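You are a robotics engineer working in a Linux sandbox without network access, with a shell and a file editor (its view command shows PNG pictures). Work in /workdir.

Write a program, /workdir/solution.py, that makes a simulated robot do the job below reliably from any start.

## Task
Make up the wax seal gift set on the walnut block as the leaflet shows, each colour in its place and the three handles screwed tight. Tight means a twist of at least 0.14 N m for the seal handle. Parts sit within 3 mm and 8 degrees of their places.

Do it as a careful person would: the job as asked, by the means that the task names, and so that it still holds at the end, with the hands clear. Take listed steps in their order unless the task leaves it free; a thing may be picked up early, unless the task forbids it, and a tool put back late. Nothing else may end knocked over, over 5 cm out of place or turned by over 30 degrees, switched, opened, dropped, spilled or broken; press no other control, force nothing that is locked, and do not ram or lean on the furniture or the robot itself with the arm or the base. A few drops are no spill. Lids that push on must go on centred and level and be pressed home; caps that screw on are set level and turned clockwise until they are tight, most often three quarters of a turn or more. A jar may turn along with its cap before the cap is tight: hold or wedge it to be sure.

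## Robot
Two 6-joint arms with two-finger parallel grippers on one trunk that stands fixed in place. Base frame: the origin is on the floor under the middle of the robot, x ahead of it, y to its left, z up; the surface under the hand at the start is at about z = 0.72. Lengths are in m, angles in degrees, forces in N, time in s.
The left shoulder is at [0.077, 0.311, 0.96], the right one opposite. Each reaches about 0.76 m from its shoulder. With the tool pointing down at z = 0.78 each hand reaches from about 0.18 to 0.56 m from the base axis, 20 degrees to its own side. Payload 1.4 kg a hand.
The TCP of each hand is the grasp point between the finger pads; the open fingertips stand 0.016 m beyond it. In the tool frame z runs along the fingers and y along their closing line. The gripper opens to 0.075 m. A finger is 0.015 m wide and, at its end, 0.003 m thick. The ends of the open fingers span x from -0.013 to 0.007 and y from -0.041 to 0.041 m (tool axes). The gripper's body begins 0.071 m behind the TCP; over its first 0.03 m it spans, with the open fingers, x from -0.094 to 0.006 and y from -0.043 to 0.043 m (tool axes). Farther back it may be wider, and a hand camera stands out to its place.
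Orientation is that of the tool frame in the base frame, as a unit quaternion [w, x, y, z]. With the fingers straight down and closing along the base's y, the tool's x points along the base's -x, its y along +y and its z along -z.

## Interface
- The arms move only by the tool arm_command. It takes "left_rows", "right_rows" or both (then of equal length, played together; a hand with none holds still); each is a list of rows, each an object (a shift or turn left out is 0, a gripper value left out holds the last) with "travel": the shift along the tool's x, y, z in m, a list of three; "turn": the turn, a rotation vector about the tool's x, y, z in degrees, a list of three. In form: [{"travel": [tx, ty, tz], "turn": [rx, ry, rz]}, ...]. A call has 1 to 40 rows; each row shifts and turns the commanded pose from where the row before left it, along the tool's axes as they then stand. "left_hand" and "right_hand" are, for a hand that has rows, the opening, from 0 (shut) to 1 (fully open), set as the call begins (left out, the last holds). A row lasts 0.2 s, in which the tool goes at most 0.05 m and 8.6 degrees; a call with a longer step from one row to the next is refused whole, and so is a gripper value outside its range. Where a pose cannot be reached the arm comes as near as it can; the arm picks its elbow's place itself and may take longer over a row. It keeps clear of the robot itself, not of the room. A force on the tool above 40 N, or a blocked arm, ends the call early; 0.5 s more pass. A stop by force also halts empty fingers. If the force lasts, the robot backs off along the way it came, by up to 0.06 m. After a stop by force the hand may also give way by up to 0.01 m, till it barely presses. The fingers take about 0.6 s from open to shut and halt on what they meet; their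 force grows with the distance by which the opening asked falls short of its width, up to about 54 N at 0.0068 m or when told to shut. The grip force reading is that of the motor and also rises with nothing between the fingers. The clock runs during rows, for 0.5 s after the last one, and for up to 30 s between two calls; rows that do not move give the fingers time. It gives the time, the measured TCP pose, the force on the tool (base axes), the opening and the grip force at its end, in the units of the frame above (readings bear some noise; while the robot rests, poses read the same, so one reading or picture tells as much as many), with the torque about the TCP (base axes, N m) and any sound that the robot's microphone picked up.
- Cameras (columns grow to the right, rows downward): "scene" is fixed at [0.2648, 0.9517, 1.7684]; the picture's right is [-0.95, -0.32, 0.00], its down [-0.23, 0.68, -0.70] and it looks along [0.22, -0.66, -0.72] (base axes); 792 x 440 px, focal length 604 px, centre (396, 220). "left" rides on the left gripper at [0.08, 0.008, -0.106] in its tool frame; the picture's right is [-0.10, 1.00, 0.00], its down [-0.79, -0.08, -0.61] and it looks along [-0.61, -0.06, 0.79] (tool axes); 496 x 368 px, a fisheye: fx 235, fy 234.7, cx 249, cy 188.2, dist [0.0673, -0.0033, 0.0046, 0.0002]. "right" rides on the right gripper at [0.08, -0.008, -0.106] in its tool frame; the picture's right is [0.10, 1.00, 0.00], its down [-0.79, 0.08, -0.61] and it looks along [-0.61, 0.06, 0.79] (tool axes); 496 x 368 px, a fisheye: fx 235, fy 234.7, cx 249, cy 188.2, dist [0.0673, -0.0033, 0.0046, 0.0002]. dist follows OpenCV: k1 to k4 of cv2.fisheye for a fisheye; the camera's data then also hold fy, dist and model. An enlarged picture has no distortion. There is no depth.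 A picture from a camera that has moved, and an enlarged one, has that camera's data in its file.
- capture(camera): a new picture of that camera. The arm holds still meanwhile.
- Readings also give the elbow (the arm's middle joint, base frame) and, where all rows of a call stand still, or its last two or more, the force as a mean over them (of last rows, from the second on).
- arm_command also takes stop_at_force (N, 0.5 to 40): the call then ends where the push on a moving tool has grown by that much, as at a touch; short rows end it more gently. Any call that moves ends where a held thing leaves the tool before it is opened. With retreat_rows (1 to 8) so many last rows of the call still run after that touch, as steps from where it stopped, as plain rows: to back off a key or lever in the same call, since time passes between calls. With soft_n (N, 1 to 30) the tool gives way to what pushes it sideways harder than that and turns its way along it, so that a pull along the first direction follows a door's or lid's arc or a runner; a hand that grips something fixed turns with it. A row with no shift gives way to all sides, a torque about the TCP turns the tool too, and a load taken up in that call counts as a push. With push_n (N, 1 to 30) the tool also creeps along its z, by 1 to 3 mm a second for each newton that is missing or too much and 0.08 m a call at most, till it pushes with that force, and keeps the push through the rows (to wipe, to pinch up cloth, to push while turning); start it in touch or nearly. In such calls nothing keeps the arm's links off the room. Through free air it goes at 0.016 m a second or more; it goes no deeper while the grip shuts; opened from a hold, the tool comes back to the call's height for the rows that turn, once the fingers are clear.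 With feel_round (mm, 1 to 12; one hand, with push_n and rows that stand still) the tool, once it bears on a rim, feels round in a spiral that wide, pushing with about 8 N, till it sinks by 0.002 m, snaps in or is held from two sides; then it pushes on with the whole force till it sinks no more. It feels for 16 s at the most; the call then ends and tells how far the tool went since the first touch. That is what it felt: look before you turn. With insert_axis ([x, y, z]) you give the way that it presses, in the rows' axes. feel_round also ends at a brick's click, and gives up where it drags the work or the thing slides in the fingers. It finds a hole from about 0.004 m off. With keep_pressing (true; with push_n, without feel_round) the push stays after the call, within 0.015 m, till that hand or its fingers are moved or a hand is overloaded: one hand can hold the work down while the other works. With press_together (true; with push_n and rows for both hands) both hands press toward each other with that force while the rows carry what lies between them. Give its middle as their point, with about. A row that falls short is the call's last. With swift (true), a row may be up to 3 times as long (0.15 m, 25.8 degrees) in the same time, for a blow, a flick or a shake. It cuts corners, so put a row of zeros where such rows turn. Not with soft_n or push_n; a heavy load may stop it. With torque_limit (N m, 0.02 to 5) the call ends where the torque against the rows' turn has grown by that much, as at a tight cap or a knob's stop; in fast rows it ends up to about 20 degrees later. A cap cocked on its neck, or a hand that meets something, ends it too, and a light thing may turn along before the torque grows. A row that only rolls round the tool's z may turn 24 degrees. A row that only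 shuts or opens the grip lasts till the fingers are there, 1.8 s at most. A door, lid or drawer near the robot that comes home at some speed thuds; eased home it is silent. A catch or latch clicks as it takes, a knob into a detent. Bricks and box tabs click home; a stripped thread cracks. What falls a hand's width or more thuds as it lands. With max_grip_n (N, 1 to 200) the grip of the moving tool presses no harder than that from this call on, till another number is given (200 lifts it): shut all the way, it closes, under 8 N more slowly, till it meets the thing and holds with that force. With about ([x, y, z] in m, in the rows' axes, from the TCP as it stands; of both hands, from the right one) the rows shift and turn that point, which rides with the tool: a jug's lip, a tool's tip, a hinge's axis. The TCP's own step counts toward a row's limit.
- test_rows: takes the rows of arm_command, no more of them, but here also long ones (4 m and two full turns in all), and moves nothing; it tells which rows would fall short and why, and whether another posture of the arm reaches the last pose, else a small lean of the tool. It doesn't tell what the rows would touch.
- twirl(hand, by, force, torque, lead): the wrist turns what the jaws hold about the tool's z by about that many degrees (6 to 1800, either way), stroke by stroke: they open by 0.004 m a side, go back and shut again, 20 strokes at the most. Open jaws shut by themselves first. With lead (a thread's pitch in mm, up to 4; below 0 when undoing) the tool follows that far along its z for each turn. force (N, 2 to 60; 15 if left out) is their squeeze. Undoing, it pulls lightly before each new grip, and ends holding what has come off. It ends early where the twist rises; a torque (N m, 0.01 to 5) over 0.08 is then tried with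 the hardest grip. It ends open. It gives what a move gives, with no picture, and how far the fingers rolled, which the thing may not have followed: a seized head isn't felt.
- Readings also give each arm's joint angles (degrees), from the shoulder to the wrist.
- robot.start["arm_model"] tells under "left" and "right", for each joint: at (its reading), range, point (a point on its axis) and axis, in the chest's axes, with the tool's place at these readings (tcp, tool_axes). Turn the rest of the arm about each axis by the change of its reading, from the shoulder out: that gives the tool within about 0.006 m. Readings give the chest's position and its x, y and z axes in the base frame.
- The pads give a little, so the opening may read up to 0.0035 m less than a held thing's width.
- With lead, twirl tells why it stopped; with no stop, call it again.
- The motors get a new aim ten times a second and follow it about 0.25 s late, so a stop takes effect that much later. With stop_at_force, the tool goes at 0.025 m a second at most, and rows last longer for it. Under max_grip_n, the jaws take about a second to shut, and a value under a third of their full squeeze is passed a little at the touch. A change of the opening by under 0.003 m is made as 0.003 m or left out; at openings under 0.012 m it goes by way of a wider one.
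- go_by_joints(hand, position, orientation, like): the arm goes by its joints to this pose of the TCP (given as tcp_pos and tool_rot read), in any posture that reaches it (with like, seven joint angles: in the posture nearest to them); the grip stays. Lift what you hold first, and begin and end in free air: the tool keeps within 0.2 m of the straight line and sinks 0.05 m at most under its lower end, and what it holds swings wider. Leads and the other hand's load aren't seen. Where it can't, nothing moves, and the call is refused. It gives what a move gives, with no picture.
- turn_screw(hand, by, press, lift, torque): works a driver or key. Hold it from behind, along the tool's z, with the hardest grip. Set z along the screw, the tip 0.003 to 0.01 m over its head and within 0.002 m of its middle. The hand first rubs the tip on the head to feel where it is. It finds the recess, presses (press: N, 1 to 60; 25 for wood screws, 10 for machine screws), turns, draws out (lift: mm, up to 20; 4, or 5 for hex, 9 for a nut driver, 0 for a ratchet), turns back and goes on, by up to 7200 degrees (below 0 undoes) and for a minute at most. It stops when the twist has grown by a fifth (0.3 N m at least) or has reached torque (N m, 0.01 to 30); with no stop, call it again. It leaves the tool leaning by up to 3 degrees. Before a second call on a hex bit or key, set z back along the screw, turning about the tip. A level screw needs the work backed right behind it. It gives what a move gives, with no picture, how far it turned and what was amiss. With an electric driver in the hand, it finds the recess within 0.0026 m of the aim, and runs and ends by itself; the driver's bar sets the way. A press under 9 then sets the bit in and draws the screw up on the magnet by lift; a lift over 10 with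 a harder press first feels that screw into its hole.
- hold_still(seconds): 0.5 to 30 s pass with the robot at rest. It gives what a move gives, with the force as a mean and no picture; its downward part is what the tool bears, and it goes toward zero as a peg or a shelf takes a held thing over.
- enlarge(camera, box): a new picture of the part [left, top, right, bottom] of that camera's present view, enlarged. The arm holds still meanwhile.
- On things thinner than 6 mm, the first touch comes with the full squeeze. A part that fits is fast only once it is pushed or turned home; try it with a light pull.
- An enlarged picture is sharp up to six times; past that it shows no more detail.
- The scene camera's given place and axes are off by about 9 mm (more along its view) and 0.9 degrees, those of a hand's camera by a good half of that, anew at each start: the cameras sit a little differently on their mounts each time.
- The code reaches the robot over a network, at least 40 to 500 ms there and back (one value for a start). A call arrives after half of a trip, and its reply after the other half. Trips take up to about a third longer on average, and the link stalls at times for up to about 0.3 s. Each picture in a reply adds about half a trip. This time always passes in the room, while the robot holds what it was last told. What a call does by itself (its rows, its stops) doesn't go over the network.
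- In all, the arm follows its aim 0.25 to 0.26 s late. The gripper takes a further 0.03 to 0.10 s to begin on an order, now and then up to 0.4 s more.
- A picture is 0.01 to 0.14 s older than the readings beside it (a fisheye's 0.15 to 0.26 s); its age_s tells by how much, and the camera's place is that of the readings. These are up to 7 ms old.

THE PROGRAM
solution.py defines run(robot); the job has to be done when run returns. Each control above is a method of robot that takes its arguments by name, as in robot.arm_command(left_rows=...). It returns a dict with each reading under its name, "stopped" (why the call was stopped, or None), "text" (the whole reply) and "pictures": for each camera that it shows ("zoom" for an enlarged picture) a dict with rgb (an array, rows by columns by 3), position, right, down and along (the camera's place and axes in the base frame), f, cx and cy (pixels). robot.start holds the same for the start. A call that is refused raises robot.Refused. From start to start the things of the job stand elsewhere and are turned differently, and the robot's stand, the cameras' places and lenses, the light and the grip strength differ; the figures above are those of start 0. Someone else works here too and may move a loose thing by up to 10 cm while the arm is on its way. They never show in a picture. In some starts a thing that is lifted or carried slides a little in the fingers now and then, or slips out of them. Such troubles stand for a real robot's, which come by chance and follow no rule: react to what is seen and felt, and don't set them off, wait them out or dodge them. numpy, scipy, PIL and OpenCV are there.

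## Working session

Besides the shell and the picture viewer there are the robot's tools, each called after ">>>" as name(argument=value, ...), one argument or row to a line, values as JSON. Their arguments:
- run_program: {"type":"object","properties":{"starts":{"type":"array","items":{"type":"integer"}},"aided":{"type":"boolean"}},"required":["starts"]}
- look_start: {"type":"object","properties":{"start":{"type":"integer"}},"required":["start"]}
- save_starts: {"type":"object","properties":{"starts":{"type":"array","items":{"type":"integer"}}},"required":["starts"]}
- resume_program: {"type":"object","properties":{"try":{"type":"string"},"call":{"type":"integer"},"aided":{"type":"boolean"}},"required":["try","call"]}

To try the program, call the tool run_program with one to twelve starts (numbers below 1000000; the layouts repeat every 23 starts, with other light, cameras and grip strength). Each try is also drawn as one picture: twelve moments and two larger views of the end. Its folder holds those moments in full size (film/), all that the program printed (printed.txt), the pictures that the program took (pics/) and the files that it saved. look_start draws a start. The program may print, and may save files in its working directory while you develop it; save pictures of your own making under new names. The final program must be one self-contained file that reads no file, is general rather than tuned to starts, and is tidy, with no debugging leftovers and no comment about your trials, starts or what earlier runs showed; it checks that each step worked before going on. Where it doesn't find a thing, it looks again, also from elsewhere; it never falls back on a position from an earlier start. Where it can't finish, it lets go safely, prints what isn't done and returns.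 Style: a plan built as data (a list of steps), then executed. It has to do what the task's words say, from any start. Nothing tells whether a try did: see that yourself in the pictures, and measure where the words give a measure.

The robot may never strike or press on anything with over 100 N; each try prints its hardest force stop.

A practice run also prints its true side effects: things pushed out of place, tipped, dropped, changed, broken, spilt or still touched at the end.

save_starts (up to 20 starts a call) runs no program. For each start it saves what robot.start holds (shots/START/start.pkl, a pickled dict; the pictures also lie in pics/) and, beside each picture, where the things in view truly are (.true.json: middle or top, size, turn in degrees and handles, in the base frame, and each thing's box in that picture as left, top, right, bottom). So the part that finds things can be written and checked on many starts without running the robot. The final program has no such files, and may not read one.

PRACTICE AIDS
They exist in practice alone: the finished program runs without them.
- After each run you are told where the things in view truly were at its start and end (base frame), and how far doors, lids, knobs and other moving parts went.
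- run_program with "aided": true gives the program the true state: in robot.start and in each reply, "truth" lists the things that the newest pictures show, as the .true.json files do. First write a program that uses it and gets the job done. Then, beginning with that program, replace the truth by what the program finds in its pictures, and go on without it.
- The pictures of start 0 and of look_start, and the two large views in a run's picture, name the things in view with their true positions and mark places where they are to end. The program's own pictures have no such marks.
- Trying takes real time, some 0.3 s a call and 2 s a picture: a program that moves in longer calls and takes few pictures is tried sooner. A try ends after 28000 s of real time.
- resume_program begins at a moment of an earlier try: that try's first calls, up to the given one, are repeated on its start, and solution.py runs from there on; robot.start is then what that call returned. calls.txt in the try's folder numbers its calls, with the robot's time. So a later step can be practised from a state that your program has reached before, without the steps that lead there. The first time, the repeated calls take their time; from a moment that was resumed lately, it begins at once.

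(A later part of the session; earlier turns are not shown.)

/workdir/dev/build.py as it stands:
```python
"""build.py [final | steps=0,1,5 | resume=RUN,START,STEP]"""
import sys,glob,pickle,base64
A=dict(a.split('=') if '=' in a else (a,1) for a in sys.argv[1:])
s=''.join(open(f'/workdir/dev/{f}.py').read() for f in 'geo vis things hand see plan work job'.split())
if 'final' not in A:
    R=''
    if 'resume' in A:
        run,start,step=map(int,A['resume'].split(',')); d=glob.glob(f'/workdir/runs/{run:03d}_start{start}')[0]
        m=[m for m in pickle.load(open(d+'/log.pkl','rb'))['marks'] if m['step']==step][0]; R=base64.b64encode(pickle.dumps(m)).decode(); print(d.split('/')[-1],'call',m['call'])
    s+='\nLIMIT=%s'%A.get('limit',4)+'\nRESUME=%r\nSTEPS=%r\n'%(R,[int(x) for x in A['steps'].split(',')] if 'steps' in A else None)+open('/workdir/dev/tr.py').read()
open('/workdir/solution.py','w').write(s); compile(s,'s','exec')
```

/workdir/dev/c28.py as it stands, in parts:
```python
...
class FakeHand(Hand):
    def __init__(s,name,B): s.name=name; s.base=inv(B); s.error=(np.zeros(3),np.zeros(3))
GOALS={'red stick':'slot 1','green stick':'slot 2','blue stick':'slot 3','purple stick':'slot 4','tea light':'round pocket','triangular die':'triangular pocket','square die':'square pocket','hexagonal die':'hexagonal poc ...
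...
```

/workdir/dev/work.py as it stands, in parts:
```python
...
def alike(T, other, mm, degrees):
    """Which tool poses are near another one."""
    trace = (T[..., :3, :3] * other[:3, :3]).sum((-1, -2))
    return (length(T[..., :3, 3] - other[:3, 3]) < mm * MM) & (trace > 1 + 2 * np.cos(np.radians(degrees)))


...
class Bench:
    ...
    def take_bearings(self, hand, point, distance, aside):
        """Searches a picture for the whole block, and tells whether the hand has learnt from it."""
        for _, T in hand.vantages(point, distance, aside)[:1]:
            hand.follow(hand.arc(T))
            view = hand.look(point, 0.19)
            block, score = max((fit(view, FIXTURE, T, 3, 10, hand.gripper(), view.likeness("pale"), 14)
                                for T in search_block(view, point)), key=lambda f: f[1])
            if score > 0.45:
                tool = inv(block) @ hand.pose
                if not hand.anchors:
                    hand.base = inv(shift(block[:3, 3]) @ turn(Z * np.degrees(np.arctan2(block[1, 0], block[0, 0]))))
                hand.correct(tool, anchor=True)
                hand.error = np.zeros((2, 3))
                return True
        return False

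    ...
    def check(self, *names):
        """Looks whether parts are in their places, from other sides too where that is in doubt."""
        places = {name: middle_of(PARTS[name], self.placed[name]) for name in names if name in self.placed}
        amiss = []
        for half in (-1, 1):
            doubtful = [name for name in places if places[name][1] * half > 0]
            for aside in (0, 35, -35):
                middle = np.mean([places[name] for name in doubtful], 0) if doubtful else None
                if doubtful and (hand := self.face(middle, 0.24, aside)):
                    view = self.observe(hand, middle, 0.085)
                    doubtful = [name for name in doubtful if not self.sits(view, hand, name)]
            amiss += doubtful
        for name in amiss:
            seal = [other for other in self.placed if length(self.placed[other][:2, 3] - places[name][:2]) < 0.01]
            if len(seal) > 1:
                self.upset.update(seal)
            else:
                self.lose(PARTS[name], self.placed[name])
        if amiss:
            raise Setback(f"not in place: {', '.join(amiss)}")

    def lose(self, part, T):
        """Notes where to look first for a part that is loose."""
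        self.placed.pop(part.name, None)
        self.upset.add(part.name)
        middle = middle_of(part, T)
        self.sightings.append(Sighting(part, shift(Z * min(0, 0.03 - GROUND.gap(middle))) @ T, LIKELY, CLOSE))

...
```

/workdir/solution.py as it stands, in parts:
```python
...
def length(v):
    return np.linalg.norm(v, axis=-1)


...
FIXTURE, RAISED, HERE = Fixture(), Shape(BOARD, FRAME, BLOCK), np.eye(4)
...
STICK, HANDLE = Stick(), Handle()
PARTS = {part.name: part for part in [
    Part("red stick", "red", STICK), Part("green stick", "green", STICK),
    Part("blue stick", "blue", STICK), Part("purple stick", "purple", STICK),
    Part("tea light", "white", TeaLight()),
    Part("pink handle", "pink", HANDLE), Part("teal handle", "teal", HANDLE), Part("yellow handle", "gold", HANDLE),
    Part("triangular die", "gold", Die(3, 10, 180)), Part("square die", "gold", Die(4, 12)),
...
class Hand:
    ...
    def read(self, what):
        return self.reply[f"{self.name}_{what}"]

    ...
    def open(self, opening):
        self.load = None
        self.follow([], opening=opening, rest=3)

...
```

```bash
cd /workdir/dev; export OMP_NUM_THREADS=1; python3 - <<'EOF'
s=open('work.py').read()
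s=s.replace('''            seal = [other for other in self.placed if length(self.placed[other][:2, 3] - places[name][:2]) < 0.01]
            if len(seal) > 1:
                self.upset.update(seal)
            else:
                self.lose(PARTS[name], self.placed[name])
''','''            handles = {other for other, T in self.placed.items()
                       if PARTS[other].form is HANDLE and length(T[:2, 3] - places[name][:2]) < 0.01}
            self.upset |= handles
            if not handles:
                self.lose(PARTS[name], self.placed[name])
''')
s=s.replace('''            if score > 0.45:
                tool''','''            if score > 0.45 and (not hand.anchors or alike(block, HERE, 60, 12)):
                tool''')
open('work.py','w').write(s)
s=open('c28.py').read().replace("s.error=(np.zeros(3),np.zeros(3))","s.error=np.zeros((2,3)); s.bias=np.zeros(6)"); open('c28.py','w').write(s)
EOF
python3 build.py limit=6; python3 -m pyflakes ../solution.py 2>&1 | head; time python3 c28.py
```

```text
python3.13: No module named pyflakes
0:
   blue stick l15.1(w15 l14 r55 a0 d-1)>l2.1(w13 l15 r20 a0 d52) 2s
   yellow handle r4.6(w27 l14 r54 a1 d9)>r0.1(w27 l32 r44 a5 d8) 21s
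   pink handle r6.4(w27 l36 r42 a0 d10)>r0.1(w27 l32 r44 a5 d8) 20s
1:
2:
   blue stick l2.6(w13 skew12 l21 r33 a14 d45) 0s
   teal handle r9.9(w27 l38 r34 a6 d10)>r0.1(w27 l32 r44 a5 d8) 21s
3:
   blue stick l16.3(w15 l16 r22 a-6 d2)>l1.8(w13 l15 r20 a0 d52) 2s
   purple stick l2.7(w13 skew12 l19 r27 a12 d45) 0s
   triangular die r8.5(w16 l1 r32 a0 d-7)>r2.8(w7 l40 r16 a0 d25) 4s
   yellow handle l12.8(w27 l35 r10 a-32 d2) 21s
   teal handle r4.5(w27 l2 r49 a-1 d10)>r0.5(w27 l23 r41 a5 d8) 20s
   pink handle r4.2(w27 l14 r45 a0 d9)>r0.0(w27 l14 r49 a0 d8) 19s
4:
   red stick l15.5(w15 l29 r26 a0 d-2)>r1.9(w13 l29 r18 a0 d40) 1s
   blue stick l2.9(w13 skew12 l32 r33 a13 d40) 0s
   tea light l5.7(w38 l29 r52 a0 d40)>r1.2(w38 l30 r26 a0 d40) 0s
   teal handle r7.2(w27 l30 r28 a-29 d5) 15s
   pink handle r5.1(w27 l22 r31 a6 d10)>r0.4(w27 l32 r29 a5 d8) 20s
5:
   tea light l5.6(w38 l2 r47 a-1 d48)>r1.2(w38 l30 r26 a0 d40) 0s
   teal handle r5.2(w27 l22 r40 a-17 d8) 0s
6:
   red stick l2.8(w13 skew12 l21 r25 a14 d45) 0s
   triangular die r10.5(w16 skew24 l24 r36 a-24 d-7)>r1.4(w7 l39 r36 a0 d25) 4s
   teal handle r4.7(w27 l8 r41 a5 d9)>r0.1(w27 l32 r44 a5 d8) 20s
7:
   green stick l16.4(w15 l15 r26 a-1 d-1)>r2.2(w13 l29 r17 a0 d40) 1s
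   yellow handle r4.5(w27 l24 r28 a-24 d5) 0s
   teal handle r6.4(w27 l40 r55 a0 d11)>r0.1(w27 l31 r40 a0 d8) 22s
   pink handle r8.2(w27 l47 r23 a-47 d5) 20s
8:
   hexagonal die r7.6(w7 l42 r22 a-9 d20)>r0.5(w7 l29 r26 a0 d33) 4s
9:
   blue stick l15.5(w15 l30 r29 a2 d-2)>l2.1(w13 l15 r20 a0 d52) 1s
   yellow handle r17.4(w27 l53 r12 a-53 d5) 19s
   pink handle r5.4(w27 l4 r23 a0 d9) 0s
10:
   teal handle r4.8(w27 l31 r56 a0 d10)>r0.4(w27 l15 r44 a-5 d8) 21s
   pink handle r15.8(w27 l55 r17 a41 d4)>r0.0(w27 l14 r49 a0 d8) 20s
11:
   red stick l15.0(w15 l0 r41 a0 d-1)>l1.3(w13 l15 r24 a0 d45) 2s
   purple stick l4.4(w13 skew24 l42 r45 a-18 d28) 0s
   yellow handle r16.0(w27 l51 r21 a35 d2)>r0.4(w27 l15 r53 a-5 d8) 21s
   teal handle r5.8(w27 l26 r53 a0 d8)>r0.7(w27 l15 r27 a-5 d8) 21s
   pink handle r4.4(w27 l5 r46 a0 d9)>r0.2(w27 l32 r38 a5 d8) 20s
real	3m45.512s
user	5m40.673s
sys	0m23.627s
```

```bash
cd /workdir; ls; ls dev | head -100; wc -l dev/{geo,vis,things,hand,see,plan,work,job,tr,build}.py solution.py
```

```text
dev
pics
runs
shots
solution.py
start0
am.py
build.py
c14.py
c15.py
c17.py
c19.py
c20.py
c21.py
c22.py
c23.py
c24.py
c25.py
c26.py
c27.py
c28.py
c29.py
c30.py
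c31.py
c32.py
c33.py
c34.py
c35.py
c36.py
c37.py
c38.py
c39.py
c40.py
c41.py
c42.py
c43.py
c44.py
c45.py
dbg.py
e10.py
e11.py
e12.py
e5.py
e7.py
e8.py
err018.pkl
geo.py
hand.py
job.py
lib.py
mk.sh
ml.py
mont.py
old
ov.py
plan.py
poses018.pkl
poses018b.pkl
rec.py
see.py
sv.py
things.py
tr.py
vis.py
work.py
xl.py
   190 dev/geo.py
   147 dev/vis.py
   195 dev/things.py
   238 dev/hand.py
   207 dev/see.py
   180 dev/plan.py
   433 dev/work.py
    51 dev/job.py
   108 dev/tr.py
    11 dev/build.py
  1753 solution.py
  3513 total
```

```bash
cd /workdir/dev; cat geo.py things.py hand.py
```

```text
from collections import namedtuple
from contextlib import suppress
from dataclasses import dataclass
from functools import cache, cached_property
from itertools import product

import cv2
import numpy as np
from scipy.spatial import ConvexHull
from scipy.spatial.transform import Rotation

# ---------------------------------------------------------------- geometry

MM = 0.001
X, Y, Z = np.eye(3)


def unit(v):
    v = np.asarray(v, float)
    return v / np.maximum(np.linalg.norm(v, axis=-1, keepdims=True), 1e-12)


def length(v):
    return np.linalg.norm(v, axis=-1)


def shift(p):
    T = np.eye(4)
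    T[:3, 3] = p
    return T


def frame(R, p=(0, 0, 0)):
    T = shift(p)
    T[:3, :3] = R
    return T


def turn(vector, about=(0, 0, 0)):
    """Rotation by a vector in degrees about a point."""
    R = cv2.Rodrigues(np.radians(np.asarray(vector, float)))[0]
    return frame(R, about - R @ about)


def turn_of(T):
    return Rotation.from_matrix(T[:3, :3]).as_rotvec(degrees=True)


def inv(T):
    return np.linalg.inv(T)


def apply(T, points):
    return np.asarray(points) @ T[:3, :3].T + T[:3, 3]


def angle(a, b):
    return np.degrees(np.arccos(np.clip(unit(a) @ unit(b), -1, 1)))


def swing(a, b):
    """Rotation vector of the shortest turn from direction a to direction b."""
    return unit(np.cross(a, b) + 1e-9 * X) * angle(a, b)


def offset(A, B):
    """What takes pose A to pose B: a rotation vector and a shift, in the axes that both are given in."""
    return turn_of(B @ inv(A)), B[:3, 3] - A[:3, 3]


def nudged(T, rotation, travel):
    """Poses turned about their own origins and shifted."""
    moved = turn(rotation) @ T
    moved[..., :3, 3] = T[..., :3, 3] + travel
    return moved


def polygon(sides, inner, phase=0.0):
    a = np.radians(phase + (np.arange(sides) + 0.5) * 360 / sides)
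    return inner / np.cos(np.pi / sides) * np.stack([np.cos(a), np.sin(a)], 1)


def rectangle(x, y):
    return np.array([[x, y], [-x, y], [-x, -y], [x, -y]]) / 2


def ring(outline, z):
    return np.c_[outline, np.full(len(outline), z)]


def spread(A, B, gap):
    """Points about a gap apart on the segments A-B, and the segment of each."""
    count = np.maximum(1, np.round(length(B - A) / gap)).astype(int)
    index = np.repeat(np.arange(len(A)), count)
    part = (np.arange(count.sum()) - np.repeat(np.cumsum(count) - count, count) + 0.5) / count[index]
    return A[index] + (B - A)[index] * part[:, None], index


class Solid:
    """A convex body, whose square edges may be rounded."""

    def __init__(self, corners, rounding=0.0):
        hull, self.rounding = ConvexHull(corners), rounding
        self.corners = hull.points[hull.vertices]
        self.planes = hull.equations[np.unique(hull.equations.round(5) + 0.0, axis=0, return_index=True)[1]]
        face = np.repeat(np.arange(len(hull.simplices)), 3)
        k = np.tile(np.arange(3), len(hull.simplices))
        other = hull.neighbors[face, k]
        bend = (hull.equations[face, :3] * hull.equations[other, :3]).sum(1)
        keep = (face < other) & (bend < 0.9999)
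        self.ends = [hull.points[hull.simplices[face, (k + i) % 3]][keep] for i in (1, 2)]
        self.sides = hull.equations[face[keep]], hull.equations[other[keep]]
        self.sharp = bend[keep] < 0.6
        self.middle = self.corners.mean(0)
        self.radius = length(self.corners - self.middle).max()

    def distance(self, points):
        return (points @ self.planes[:, :3].T + self.planes[:, 3]).max(-1)

    def entry(self, eye, points):
        """How far from the eye to each point the line of sight enters the body (inf where it misses)."""
        start = self.planes @ np.r_[eye, 1]
        slope = (points - eye) @ self.planes[:, :3].T + 1e-12
        t = -start / slope
        enter, leave = np.where(slope < 0, t, 0).max(1), np.where(slope > 0, t, np.inf).min(1)
        return np.where(enter < leave, enter, np.inf)

    def edges(self, eye, gap):
        """Points on the edges that face the eye, their directions, and which of them lie on the outline."""
        first, second = (side @ np.r_[eye, 1] > 0 for side in self.sides)
        keep = (first != second) | (first & self.sharp)
        A, B = (end[keep] for end in self.ends)
        points, i = spread(A, B, gap * np.clip(length(B - A) / (30 * MM), 1, 3))
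        along = unit(B - A)[i]
        along *= np.sign((np.cross(points - eye, along) * (self.middle - points)).sum(1))[:, None]
        inward, outline = unit(np.cross(points - eye, along)), (first != second)[keep][i]
        cut = sum(abs((side[keep][i, :3] * inward).sum(1)) for side in self.sides) - 1
        return points + inward * (self.rounding * outline * cut)[:, None], along, outline


def prism(outline, low, high, rounding=0.0):
    return Solid(np.r_[ring(outline, low), ring(outline, high)] * MM, rounding * MM)


def lathe(*profile, sides=28):
    return Solid(np.concatenate([ring(polygon(sides, r), z) for z, r in profile]) * MM)


def box(low, high):
    return Solid(np.array(np.meshgrid(*zip(low, high))).reshape(3, -1).T * MM)


class Shape:
    """A rigid thing made of convex bodies."""

    def __init__(self, *solids):
        self.solids = solids
        self.corners = np.concatenate([s.corners for s in solids])
        self.middle = np.r_[self.corners[:, :2].mean(0), (self.corners[:, 2].min() + self.corners[:, 2].max()) / 2]
        self.radius = length(self.corners - self.middle).max()

    @cached_property
    def surface(self):
        """Points a few millimetres apart all over the thing."""
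        points = [self.corners]
        for solid in self.solids:
            steps = [np.linspace(a, b, int((b - a) / (3.5 * MM)) + 2) for a, b in zip(solid.corners.min(0), solid.corners.max(0))]
            grid = np.array(list(product(*steps)))
            depth = grid @ solid.planes[:, :3].T + solid.planes[:, 3]
            onto = grid - solid.planes[depth.argmax(1), :3] * depth.max(1, keepdims=True)
            points.append(onto[(abs(depth.max(1)) < 2 * MM) & (solid.distance(onto) < 0.2 * MM)])
        return np.concatenate(points)

    def distance(self, points):
        return np.min([s.distance(points) for s in self.solids], 0)

    def entry(self, eye, points):
        return np.min([s.entry(eye, points) for s in self.solids], 0)

    def edges(self, eye, gap):
        """Visible edge points; along an outline the thing lies to the right in the picture."""
        found = []
        for solid in self.solids:
            points, along, outline = solid.edges(eye, gap)
            beside = points - 0.2 * MM * unit(np.cross(points - eye, along))
            entry = np.min([np.full(len(points), np.inf)]
                           + [s.entry(eye, beside) for s in self.solids if s is not solid], 0)
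            keep = (entry > 1.005) & (np.isinf(entry) | (entry > 1.02) | ~outline)
            found.append((points[keep], along[keep], (outline & np.isinf(entry))[keep]))
        return [np.concatenate(x) for x in zip(*found)]


# ---------------------------------------------------------------- the kit
# Sizes are in mm. Places are given in the block's frame: from the middle of its top, x from the lettering to
# the far edge, z up.

TABLE, POCKET_DEPTH = -28 * MM, 6.8 * MM
POCKETS = {
    "slot 1": ((0, 105), lambda e: rectangle(91.7 + 2 * e, 14.2 + 2 * e)),
    "slot 2": ((0, 75), lambda e: rectangle(91.7 + 2 * e, 14.2 + 2 * e)),
    "slot 3": ((0, 45), lambda e: rectangle(91.7 + 2 * e, 14.2 + 2 * e)),
    "slot 4": ((0, 15), lambda e: rectangle(91.7 + 2 * e, 14.2 + 2 * e)),
    "round pocket": ((-36, -98), lambda e: polygon(16, 19.8 + e)),
    "triangular pocket": ((-32, -40), lambda e: polygon(3, 10.5 + e, 180)),
    "hexagonal pocket": ((36, -100), lambda e: polygon(6, 14 + e)),
    "square pocket": ((36, -40), lambda e: polygon(4, 12.5 + e)),
}
BOARD, PEG_STRIP = box((-120, -370, -28), (120, 370, -19)), box((20, -355, -19), (70, -175, -13))
FRAME, BLOCK = box((-88, -143, -19), (88, 143, -10)), box((-75, -130, -10), (75, 130, 0))
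PEGS = [prism(polygon(8, 3) + (45, y), -13, -4) for y in (-200, -265, -330)]


class Fixture(Shape):
    """The block in its frame on the board. Of the pockets, the rims show and a part of the pale floors."""

    def __init__(self):
        super().__init__(BOARD, PEG_STRIP, FRAME, BLOCK, *PEGS)
        self.rings = [[ring(outline(e) + middle, z) * MM for e, z in ((0, -6.6), (0, -1), (0.75, 0))]
                      for middle, outline in POCKETS.values()]

    def edges(self, eye, gap):
        def sides(loop):
            return unit(np.roll(loop, -1, 0) - loop)

        def depth_inside(points, loop):
            seen = eye + (points - eye) * (loop[0, 2] - eye[2]) / (points[:, 2:] - eye[2])
            return ((seen[:, None] - loop) * np.cross(Z, sides(loop))).sum(-1).min(1)

        points, along, _ = super().edges(eye, gap)
        found = [(points, along, np.zeros(len(points), bool))]
        for loops in self.rings:
            for loop in loops:
                points, i = spread(loop, np.roll(loop, -1, 0), gap)
                inside = [depth_inside(points, other) for other in loops if other is not loop]
                pale = np.min(inside, 0) > 0
                keep = pale | ((loop is loops[2]) & (inside[0] < -3 * MM))
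                found.append((points[keep], -sides(loop)[i][keep], pale[keep]))
        return [np.concatenate(x) for x in zip(*found)]


class Relief:
    """The heights of what is on the table, on a grid of millimetres."""
    HALF = np.array([420, 640])

    def __init__(self, things=(), heights=None):
        self.heights = np.full(2 * self.HALF, TABLE, np.float32) if heights is None else heights.copy()
        for shape, T in things:
            for solid in shape.solids:
                corners = self.cells(apply(T, solid.corners))
                i, j = np.mgrid[tuple(slice(c.min(), c.max() + 1) for c in corners)]
                planes = solid.planes @ inv(T)
                side = (np.dstack([i, j]) - self.HALF) * MM @ planes[:, :2].T + planes[:, 3]
                level = -side / np.where(abs(planes[:, 2]) < 1e-6, 1e-6, planes[:, 2])
                top, bottom = level[..., planes[:, 2] > -1e-6].min(-1), level[..., planes[:, 2] <= -1e-6].max(-1)
                self.heights[i, j] = np.maximum(self.heights[i, j], np.where(top > bottom, top, TABLE))

    def cells(self, points):
        return tuple(np.clip(np.rint(points[..., k] / MM).astype(int) + n, 0, 2 * n - 1) for k, n in enumerate(self.HALF))

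    def pocketed(self):
        heights = self.heights.copy()
        for middle, outline in POCKETS.values():
            cv2.fillConvexPoly(heights, np.int32(np.rint(outline(0) + middle + self.HALF))[:, ::-1], -POCKET_DEPTH)
        return Relief(heights=heights)

    def widened(self, mm):
        return Relief(heights=(cv2.dilate if mm > 0 else cv2.erode)(self.heights, np.ones((2 * abs(mm) + 1,) * 2)))

    def gap(self, points):
        return points[..., 2] - self.heights[self.cells(points)]

    def landings(self, points, direction, ahead):
        """The distances ahead at which points that go in a direction touch down."""
        down = self.gap(points + ahead[:, None, None] * direction).min(1) <= 0
        return ahead[1:][down[1:] & ~down[:-1]]


FIXTURE, RAISED, HERE = Fixture(), Shape(BOARD, FRAME, BLOCK), np.eye(4)
FLOORS = Shape(*[prism(outline(-1) + middle, -4, -3) for middle, outline in POCKETS.values()])
GROUND = Relief([(FIXTURE, HERE)])
SURFACE = GROUND.pocketed()
FOOTING = SURFACE.widened(-2)


def tilted(tilt, bearings):
    return [(turn(Z * bearing) @ turn(Y * tilt))[:3, 2] for bearing in bearings]


def spins(count, axis=Z, about=(0, 0, 0)):
    return np.array([turn(axis * 360 * i / count, about) for i in range(count)])


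# Where a part may be pinched. The place is a frame on the part with the pads closing along y and the tool coming
# down z, leaning by one of the angles. The fingertips go this deep below it; None puts the pads' middle on it.
# A part that yields rolls into line with pads that meet it askew.
Pinch = namedtuple("Pinch", "place width gap angles depth yields cost")


class Form:
    """A kind of part. rests and leanings are its directions that point up when it lies level or against something,
    turns are those that leave it as it was, slides those that leave most of its edges in line, and from its tips
    it falls back by itself when it is let go."""
    tips, slides, stable, play = [], [], 1, 2.5 * MM

    def lean(self, T):
        return min(angle(T[2, :3], up) for up in self.rests)

    def usual(self, T):
        return np.interp(T[2, :3] @ self.rests[0], [-0.9, -0.1, 1], [0.55, 0.88, 1])

    def as_felt(self, hold, width):
        """The hold that agrees with the width between the fingers."""
        return hold

    def apart(self, A, B):
        """The angle between two poses."""
        traces = (A[:3, :3].T @ B[:3, :3] * self.turns[:, :3, :3]).sum((1, 2))
        return np.degrees(np.arccos(np.clip((traces.max() - 1) / 2, -1, 1)))


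class Stick(Form):
    shape = skin = Shape(prism(rectangle(90, 13), 0, 15, rounding=1.4))
    rests, leanings, yaw_step, guesses = [Z, Y], [unit(Z + Y), unit(Z - Y)], 6, 4
    turns = (spins(2)[:, None] @ spins(2, X, shape.middle)).reshape(-1, 4, 4)
    tips, stable, squeeze = [30 * X, -30 * X], 2, 20
    slides = [shift(11 * MM * X), shift(-11 * MM * X)]
    pinches = [Pinch(shift([x * MM, 0, 7.5 * MM]) @ turn(X * roll) @ shift(Z * height / 2 * MM), width, 7,
                     range(-45, 61, 15), depth, True, abs(x) / 50 + (7 - depth) / 2)
               for x in (-24, 0, 24) for roll, width, height, depth in
               ((0, 13, 15, 7), (0, 13, 15, 4.5), (90, 15, 13, 6), (90, 15, 13, 3.5))]

    def as_felt(self, hold, width):
        return hold if (abs(hold[1, 1]) > 0.7) == (width < 14 * MM) else turn(X * 90, self.shape.middle) @ hold


class TeaLight(Form):
    shape, skin = Shape(lathe((0, 18.9), (16, 18.9))), Shape(lathe((15.5, 18.9), (16, 18.9)))
    rests, leanings, yaw_step, guesses = [Z], tilted(22, [0]), 45, 5
    turns, squeeze = spins(36), 10
    pinches = [Pinch(shift(16 * MM * Z), 38, 8, range(-30, 51, 10), 8, False, 0)]


class Die(Form):
    yaw_step, guesses, squeeze, stable, tips = 12, 10, 40, 2, [30 * X, -30 * X, 30 * Y, -30 * Y]

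    def __init__(self, sides, inner, phase=0):
        stud = lathe((16, 3.95), (23.5, 3.95), (25, 2.95), sides=20)
        self.shape = self.skin = Shape(prism(polygon(sides, inner, phase), 0, 16, rounding=0.3), stud)
        bearings = np.linspace(0, 360 / sides, 12 // sides, endpoint=False)
        self.rests = [Z] + tilted(90, [phase + 180])
        self.leanings = tilted(21, bearings) + tilted(42, bearings) + tilted(150, bearings[::2])
        self.turns = spins(sides)
        by_stud = [Pinch(shift(25 * MM * Z) @ turn(Z * spin), 7.9, 4.5, range(-60, 101, 10), 8, False, 0)
                   for spin in range(0, 360 // sides, 15)]
        edge = turn(Z * (phase + 180)) @ shift(np.array([inner * (2 if sides == 3 else 1), 0, 8]) * MM) @ turn(Y * 90)
        by_faces = [Pinch(edge @ turn(Z * spin), 16, 6, range(-45, 46, 15), 13 if sides == 3 else 6.5, True, 1)
                    for spin in (90, -90)]
        by_sides = [Pinch(shift(8 * MM * Z) @ turn(X * flip) @ shift(8 * MM * Z) @ turn(Z * (phase + spin)),
                          inner * (3 if sides == 3 else 2), 6, range(-45, 61, 15), 10, False, 2)
                    for flip in (0, 180) for spin in (90, -90)]
        self.pinches = by_stud + by_faces + by_sides


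class Handle(Form):
    shape = Shape(lathe((0, 7.9), (12, 7.9)), lathe((12, 7.9), (16.5, 9.4), (26, 6.9)),
                  lathe((26, 6.9), (50, 13.45), (66, 13.45), (70, 11.3), (75, 5.9)))
    skin = Shape(*shape.solids[1:])
    rests, leanings, yaw_step, guesses = tilted(83, [0]) + [Z], tilted(105, [0]), 10, 5
    turns, tips, squeeze, play = spins(60), [18 * Y, -18 * Y], 30, 4 * MM
    pinches = [Pinch(shift(58 * MM * Z), 27, 11, [*range(-150, -29, 15), *range(15, 151, 9)], None, False, 0)]
    pinches += [Pinch(shift(z * MM * Z) @ turn(Y * 90) @ turn(Z * spin), width, 6, range(-45, 46, 15), depth, False, cost)
                for z, width, depth, cost in ((56, 27, 6, 3), (56, 27, 3, 5), (56, 27, 1, 8), (6, 16, 5, 5), (6, 16, 2, 8))
                for spin in (0, 180)]


Part = namedtuple("Part", "name colour form")
STICK, HANDLE = Stick(), Handle()
PARTS = {part.name: part for part in [
    Part("red stick", "red", STICK), Part("green stick", "green", STICK),
    Part("blue stick", "blue", STICK), Part("purple stick", "purple", STICK),
    Part("tea light", "white", TeaLight()),
    Part("pink handle", "pink", HANDLE), Part("teal handle", "teal", HANDLE), Part("yellow handle", "gold", HANDLE),
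    Part("triangular die", "gold", Die(3, 10, 180)), Part("square die", "gold", Die(4, 12)),
    Part("hexagonal die", "gold", Die(6, 13.5)),
]}


# ---------------------------------------------------------------- the robot

SIDE = {"left": 1.0, "right": -1.0}
JOINT_RANGE = np.array([[-140, 140], [-88, 118], [16, 175], [-88, 88], [-88, 88], [-118, 118]], float)
UPPER_ARM, FOREARM, ELBOW_KINK = 0.264, 0.2523, 13.77
WRIST = np.array([-0.044, 0, -0.1663])
PADS = np.array([-2, 0, 7]) * MM
FULL_OPENING, PAD_GIVE = 0.075, 0.033 * MM


def finger_solids(side):
    """A finger whose pad lies at y = 0, from sections (z, x from, x to, y from, y to)."""
    sections = [(16, -4.3, 5, 0, 2), (14, -6.8, 6.5, 0, 2.7), (-12, -29, 6.5, 0, 7.5), (-53, -80, 6.5, 3.8, 25)]
    corners = [[(x, side * y, z) for x in (a, b) for y in (c, d)] for z, a, b, c, d in sections]
    return [Solid(np.concatenate(part) * MM) for part in (corners[:3], corners[2:])]


FINGERS = {side: Shape(*finger_solids(side)) for side in (-1, 1)}
PALM = Shape(box((-90, -43, -101), (8, 43, -62)))
BODY = Shape(*PALM.solids, box((55, -28, -135), (106, 28, -92)), prism(polygon(8, 30) - (44, 0), -240, -101))


def tool_pose(p, heading=0.0, lean=0.0):
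    """Fingers down, turned to a heading and leaning out along it, with the camera behind."""
    return shift(p) @ turn(Z * heading) @ turn(Y * (180 - lean))


def hub(name):
    return np.array([0.06, 0.3 * SIDE[name], 0.96])


def joint_angles(name, T):
    x, z = T[..., :3, 0], T[..., :3, 2]
    wrist = T[..., :3, 3] + T[..., :3, :3] @ WRIST - hub(name)
    outward = unit(wrist * [1, 1, 0])
    pitch = np.arctan2((z * outward).sum(-1), z[..., 2]) % (2 * np.pi)
    out = (wrist * outward).sum(-1) - 0.02 - 0.074 * np.sin(pitch)
    up = wrist[..., 2] - 0.074 * np.cos(pitch)
    upper, fore = UPPER_ARM, FOREARM
    cosine = (out ** 2 + up ** 2 - upper ** 2 - fore ** 2) / (2 * upper * fore)
    bend = np.arccos(np.clip(cosine, -1, 1))
    shoulder = np.arctan2(out, up) - np.arctan2(fore * np.sin(bend), upper + fore * np.cos(bend))
    elbow = bend + np.radians(ELBOW_KINK)
    level = np.cos(pitch)[..., None] * outward - np.sin(pitch)[..., None] * Z
    return np.degrees(np.stack([
        np.arctan2(wrist[..., 1], wrist[..., 0]), shoulder, elbow - np.maximum(cosine - 1, 0), pitch - shoulder - elbow,
        np.arcsin(np.clip((z * np.cross(Z, outward)).sum(-1), -1, 1)),
        np.arctan2((np.cross(level, x) * z).sum(-1), (level * x).sum(-1))], -1))


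def pose_at(name, angles):
    base, shoulder, elbow, wrist, side, roll = angles
    arm = shift(hub(name)) @ turn(Z * base) @ shift(0.02 * X) @ turn(Y * shoulder)
    arm = arm @ shift(UPPER_ARM * Z) @ turn(Y * (elbow - ELBOW_KINK)) @ shift(FOREARM * Z) @ turn(Y * (wrist + ELBOW_KINK))
    return arm @ shift(0.074 * Z) @ turn(-X * side) @ turn(Z * roll) @ shift(-WRIST)


def bent(name, T, by):
    """Where a tool pose goes when the joints turn on by some degrees."""
    angles = joint_angles(name, T)
    return pose_at(name, angles + by) @ inv(pose_at(name, angles)) @ T


def between(A, B, step=0.04, degrees=7.5):
    rotation, travel = offset(A, B)
    n = int(max(1, np.ceil(length(travel) / step), np.ceil(length(rotation) / degrees)))
    return [nudged(A, rotation * i / n, travel * i / n) for i in range(1, n + 1)]


class Setback(Exception):
    """A step has not worked."""


Load = namedtuple("Load", "part hold width")


class Hand:
    """One arm with its camera.

    Its poses are true ones in the block's frame. They follow from the readings by where the robot stands (base),
    what the joints' readings lack (bias) and what the last picture showed beyond that (error)."""

    def __init__(self, robot, name):
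        self.robot, self.name, self.reply = robot, name, robot.start
        self.lens = robot.start["pictures"][name]
        self.base, self.bias, self.error = np.eye(4), np.zeros(6), np.zeros((2, 3))
        self.doubt, self.anchors = np.diag([30.0, 30, 30, 5, 3, 3, 3, 3, 3]) ** 2, []
        self.aim, self.load, self.parked = self.reading, None, False
        axes = np.array([self.lens[k] for k in ("right", "down", "along")]).T
        self.mount = inv(self.reading) @ frame(Rotation.from_matrix(axes).as_matrix(), self.lens["position"])

    def read(self, what):
        return self.reply[f"{self.name}_{what}"]

    @property
    def reading(self):
        return frame(Rotation.from_quat(np.roll(self.read("tool_rot"), -1)).as_matrix(), self.read("tcp_pos"))

    @property
    def pose(self):
        return nudged(self.reckoned(), *self.error)

    @property
    def width(self):
        return self.read("width")

    @property
    def holding(self):
        return self.load is not None and self.width > 3 * MM

    def reckoned(self, more=0):
        return self.base @ bent(self.name, self.reading, self.bias + more)

    def as_read(self, T):
        return bent(self.name, inv(self.base) @ nudged(T, *-self.error), -self.bias)

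    def correct(self, tool, anchor):
        """Takes a pose for the true one. An anchor in a new posture also improves base and bias, by a Kalman step."""
        def gap(T):
            rotation, travel = offset(self.reckoned(), T)
            return np.r_[travel / MM, rotation]

        angles, at_ease = joint_angles(self.name, self.reading), length(offset(self.reading, self.aim)[1]) < 4 * MM
        if anchor and at_ease and all(abs(angles - other).max() > 8 for other in self.anchors):
            H = np.c_[np.eye(6)[:, :3], np.transpose([gap(self.reckoned(more)) for more in np.eye(6)])]
            gain = self.doubt @ H.T @ inv(H @ self.doubt @ H.T + np.diag([1.5] * 3 + [0.45] * 3) ** 2)
            step = gain @ gap(tool)
            self.base, self.bias = shift(step[:3] * MM) @ self.base, self.bias + step[3:]
            self.doubt = self.doubt - gain @ H @ self.doubt
            self.anchors.append(angles)
        self.error = np.array(offset(self.reckoned(), tool))

    def angles(self, T):
        return joint_angles(self.name, inv(self.base) @ T) - self.bias

    def room(self, T):
        """Degrees left to the nearest joint's end or to the robot's body; below zero the pose is out of reach."""
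        angles = self.angles(T)
        inward = -SIDE[self.name] * angles[..., 0]
        body = np.minimum(70 - inward, 170 - angles[..., 2] - np.maximum(inward, 12))
        return np.minimum(np.minimum(angles - JOINT_RANGE[:, 0], JOINT_RANGE[:, 1] - angles).min(-1), body)

    def gripper(self):
        return [(FINGERS[s], self.pose @ shift(s * Y * self.width / 2)) for s in (-1, 1)] + [(PALM, self.pose)]

    def carried(self):
        return [(self.load.part.form.shape, self.pose @ inv(self.load.hold))] if self.load else []

    def follow(self, poses, opening=None, rest=1, pressing=False, **options):
        """Leads the tool through poses, and tells whether a limit that was asked for has stopped it.

        In free air, a part of what the tool lags behind its aim is made up for from then on."""
        chain = [self.aim]
        for T in poses:
            chain += between(chain[-1], self.as_read(T), 0.048, 8.4)
        rows = [{"travel": S[:3, 3].tolist(), "turn": turn_of(S).tolist()} for S in inv(chain)[:-1] @ np.array(chain)[1:]]
        rows += [{}] * rest
        if opening is not None:
            options[f"{self.name}_hand"] = float(np.clip(opening / FULL_OPENING, 0, 1))
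        self.parked = False
        for i in range(0, len(rows), 40):
            self.reply = self.robot.arm_command(**{f"{self.name}_rows": rows[i:i + 40]}, **options)
            if self.reply["stopped"]:
                break
        stopped = self.reply["stopped"]
        self.aim = self.reading if stopped else chain[-1]
        if len(poses) and not pressing:
            rotation, travel = offset(self.reading, self.aim)
            self.aim = nudged(self.reading, (0.7 * rotation).clip(-0.6, 0.6), (0.7 * travel).clip(-2 * MM, 2 * MM))
        if self.load and abs(self.width - self.load.width) > 5 * MM:
            self.load = self.load._replace(width=self.width)
            raise Setback(f"the {self.load.part.name} has slipped")
        if stopped and not {"torque_limit", "stop_at_force"} & set(options):
            raise Setback(f"the {self.name} arm was stopped: {stopped}")
        return bool(stopped)

    def move(self, T, step=0.02, **options):
        return self.follow(between(self.pose, T, step), **options)

    def shut(self, force):
        self.follow([], opening=0, rest=3, max_grip_n=force)

    def open(self, opening):
        self.load = None
        self.follow([], opening=opening, rest=3)

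    def arc(self, *vias):
        """Poses from here through some others with the joints turning evenly, within their ranges."""
        angles, path = self.angles(np.array([self.pose, *vias])), []
        angles[1:-1] = angles[1:-1].clip(JOINT_RANGE[:, 0] + 5, JOINT_RANGE[:, 1] - 5)
        for first, last in zip(angles, angles[1:]):
            count, excess = 1, 1
            while excess >= 1 and abs(last - first).max() > 0.1:
                count = int(np.ceil(count * excess * 1.01))
                poses = [self.base @ pose_at(self.name, q + self.bias) for q in np.linspace(first, last, count)]
                excess = max(max(length(r) / 8, length(p) / 0.045) for r, p in map(offset, poses, poses[1:]))
                path += poses[1:] * int(excess < 1)
        return path

    def vantages(self, point, distance, aside=0):
        """Poses that show a point above the fingertips, with costs that favour near and steep views."""
        x, y, _ = point - apply(self.base, hub(self.name))
        found = []
        for factor, above, lean in product((1, 1.2, 1.45, 1.75), (21, 31), range(-10, 50, 5)):
            T = tool_pose([0, 0, 0], np.degrees(np.arctan2(y, x)) + aside, lean)
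            sight = T @ self.mount @ turn(X * above) @ shift(Z * distance * factor)
            T = shift(point - sight[:3, 3]) @ T
            if self.room(T) > 20:
                found.append((factor / abs(sight[2, 2]) ** 1.5 + 0.03 * above, T))
        return sorted(found, key=lambda f: f[0])

    def look(self, point, radius):
        """An enlarged picture of what lies round a point."""
        local = apply(inv(self.pose @ self.mount), point)
        off_axis = min(np.arctan2(length(local[:2]), local[2]), 1.0)
        bent = off_axis * np.polyval(np.r_[self.lens["dist"][::-1], 1], off_axis ** 2)
        pixel = unit(local[:2]) * bent * self.lens["f"] + [self.lens["cx"], self.lens["cy"]]
        half = np.clip(np.arctan2(radius, length(local)) * self.lens["f"], 40, 110)
        middle = np.clip(pixel, half, np.array(self.lens["rgb"].shape[1::-1]) - half)
        return self.enlarge(np.r_[middle - half, middle + half])

    def enlarge(self, window):
        picture = self.robot.enlarge(camera=self.name, box=[int(v) for v in window])["pictures"]["zoom"]
        return View(picture, self.pose @ self.mount)

    def calibrate(self):
        """Finds how the camera sits on its mount from where the open fingertips show."""
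        view, tool = self.enlarge([149, 130, 349, 330]), self.pose
        dark = np.clip((np.percentile(view.tone[..., 0], 85) - 0.35 - view.tone[..., 0]) / 0.4, 0, 1)
        fingers = Shape(*[Solid(s.corners + side * Y * self.width / 2) for side in FINGERS for s in FINGERS[side].solids])
        roots = [(Shape(box((-90, -80, -101), (8, 80, -35))), tool)]
        T, score = max((fit(view, fingers, tool @ shift(np.array([x, y, 0]) * MM), 0.2, 6, roots, dark, 14, tool, np.zeros(3))
                        for x, y in product(range(-10, 11, 5), repeat=2)), key=lambda f: f[1])
        if score > 0.35:
            self.mount = inv(T @ shift(0.9 * MM * Z)) @ view.pose
        return score > 0.35
```

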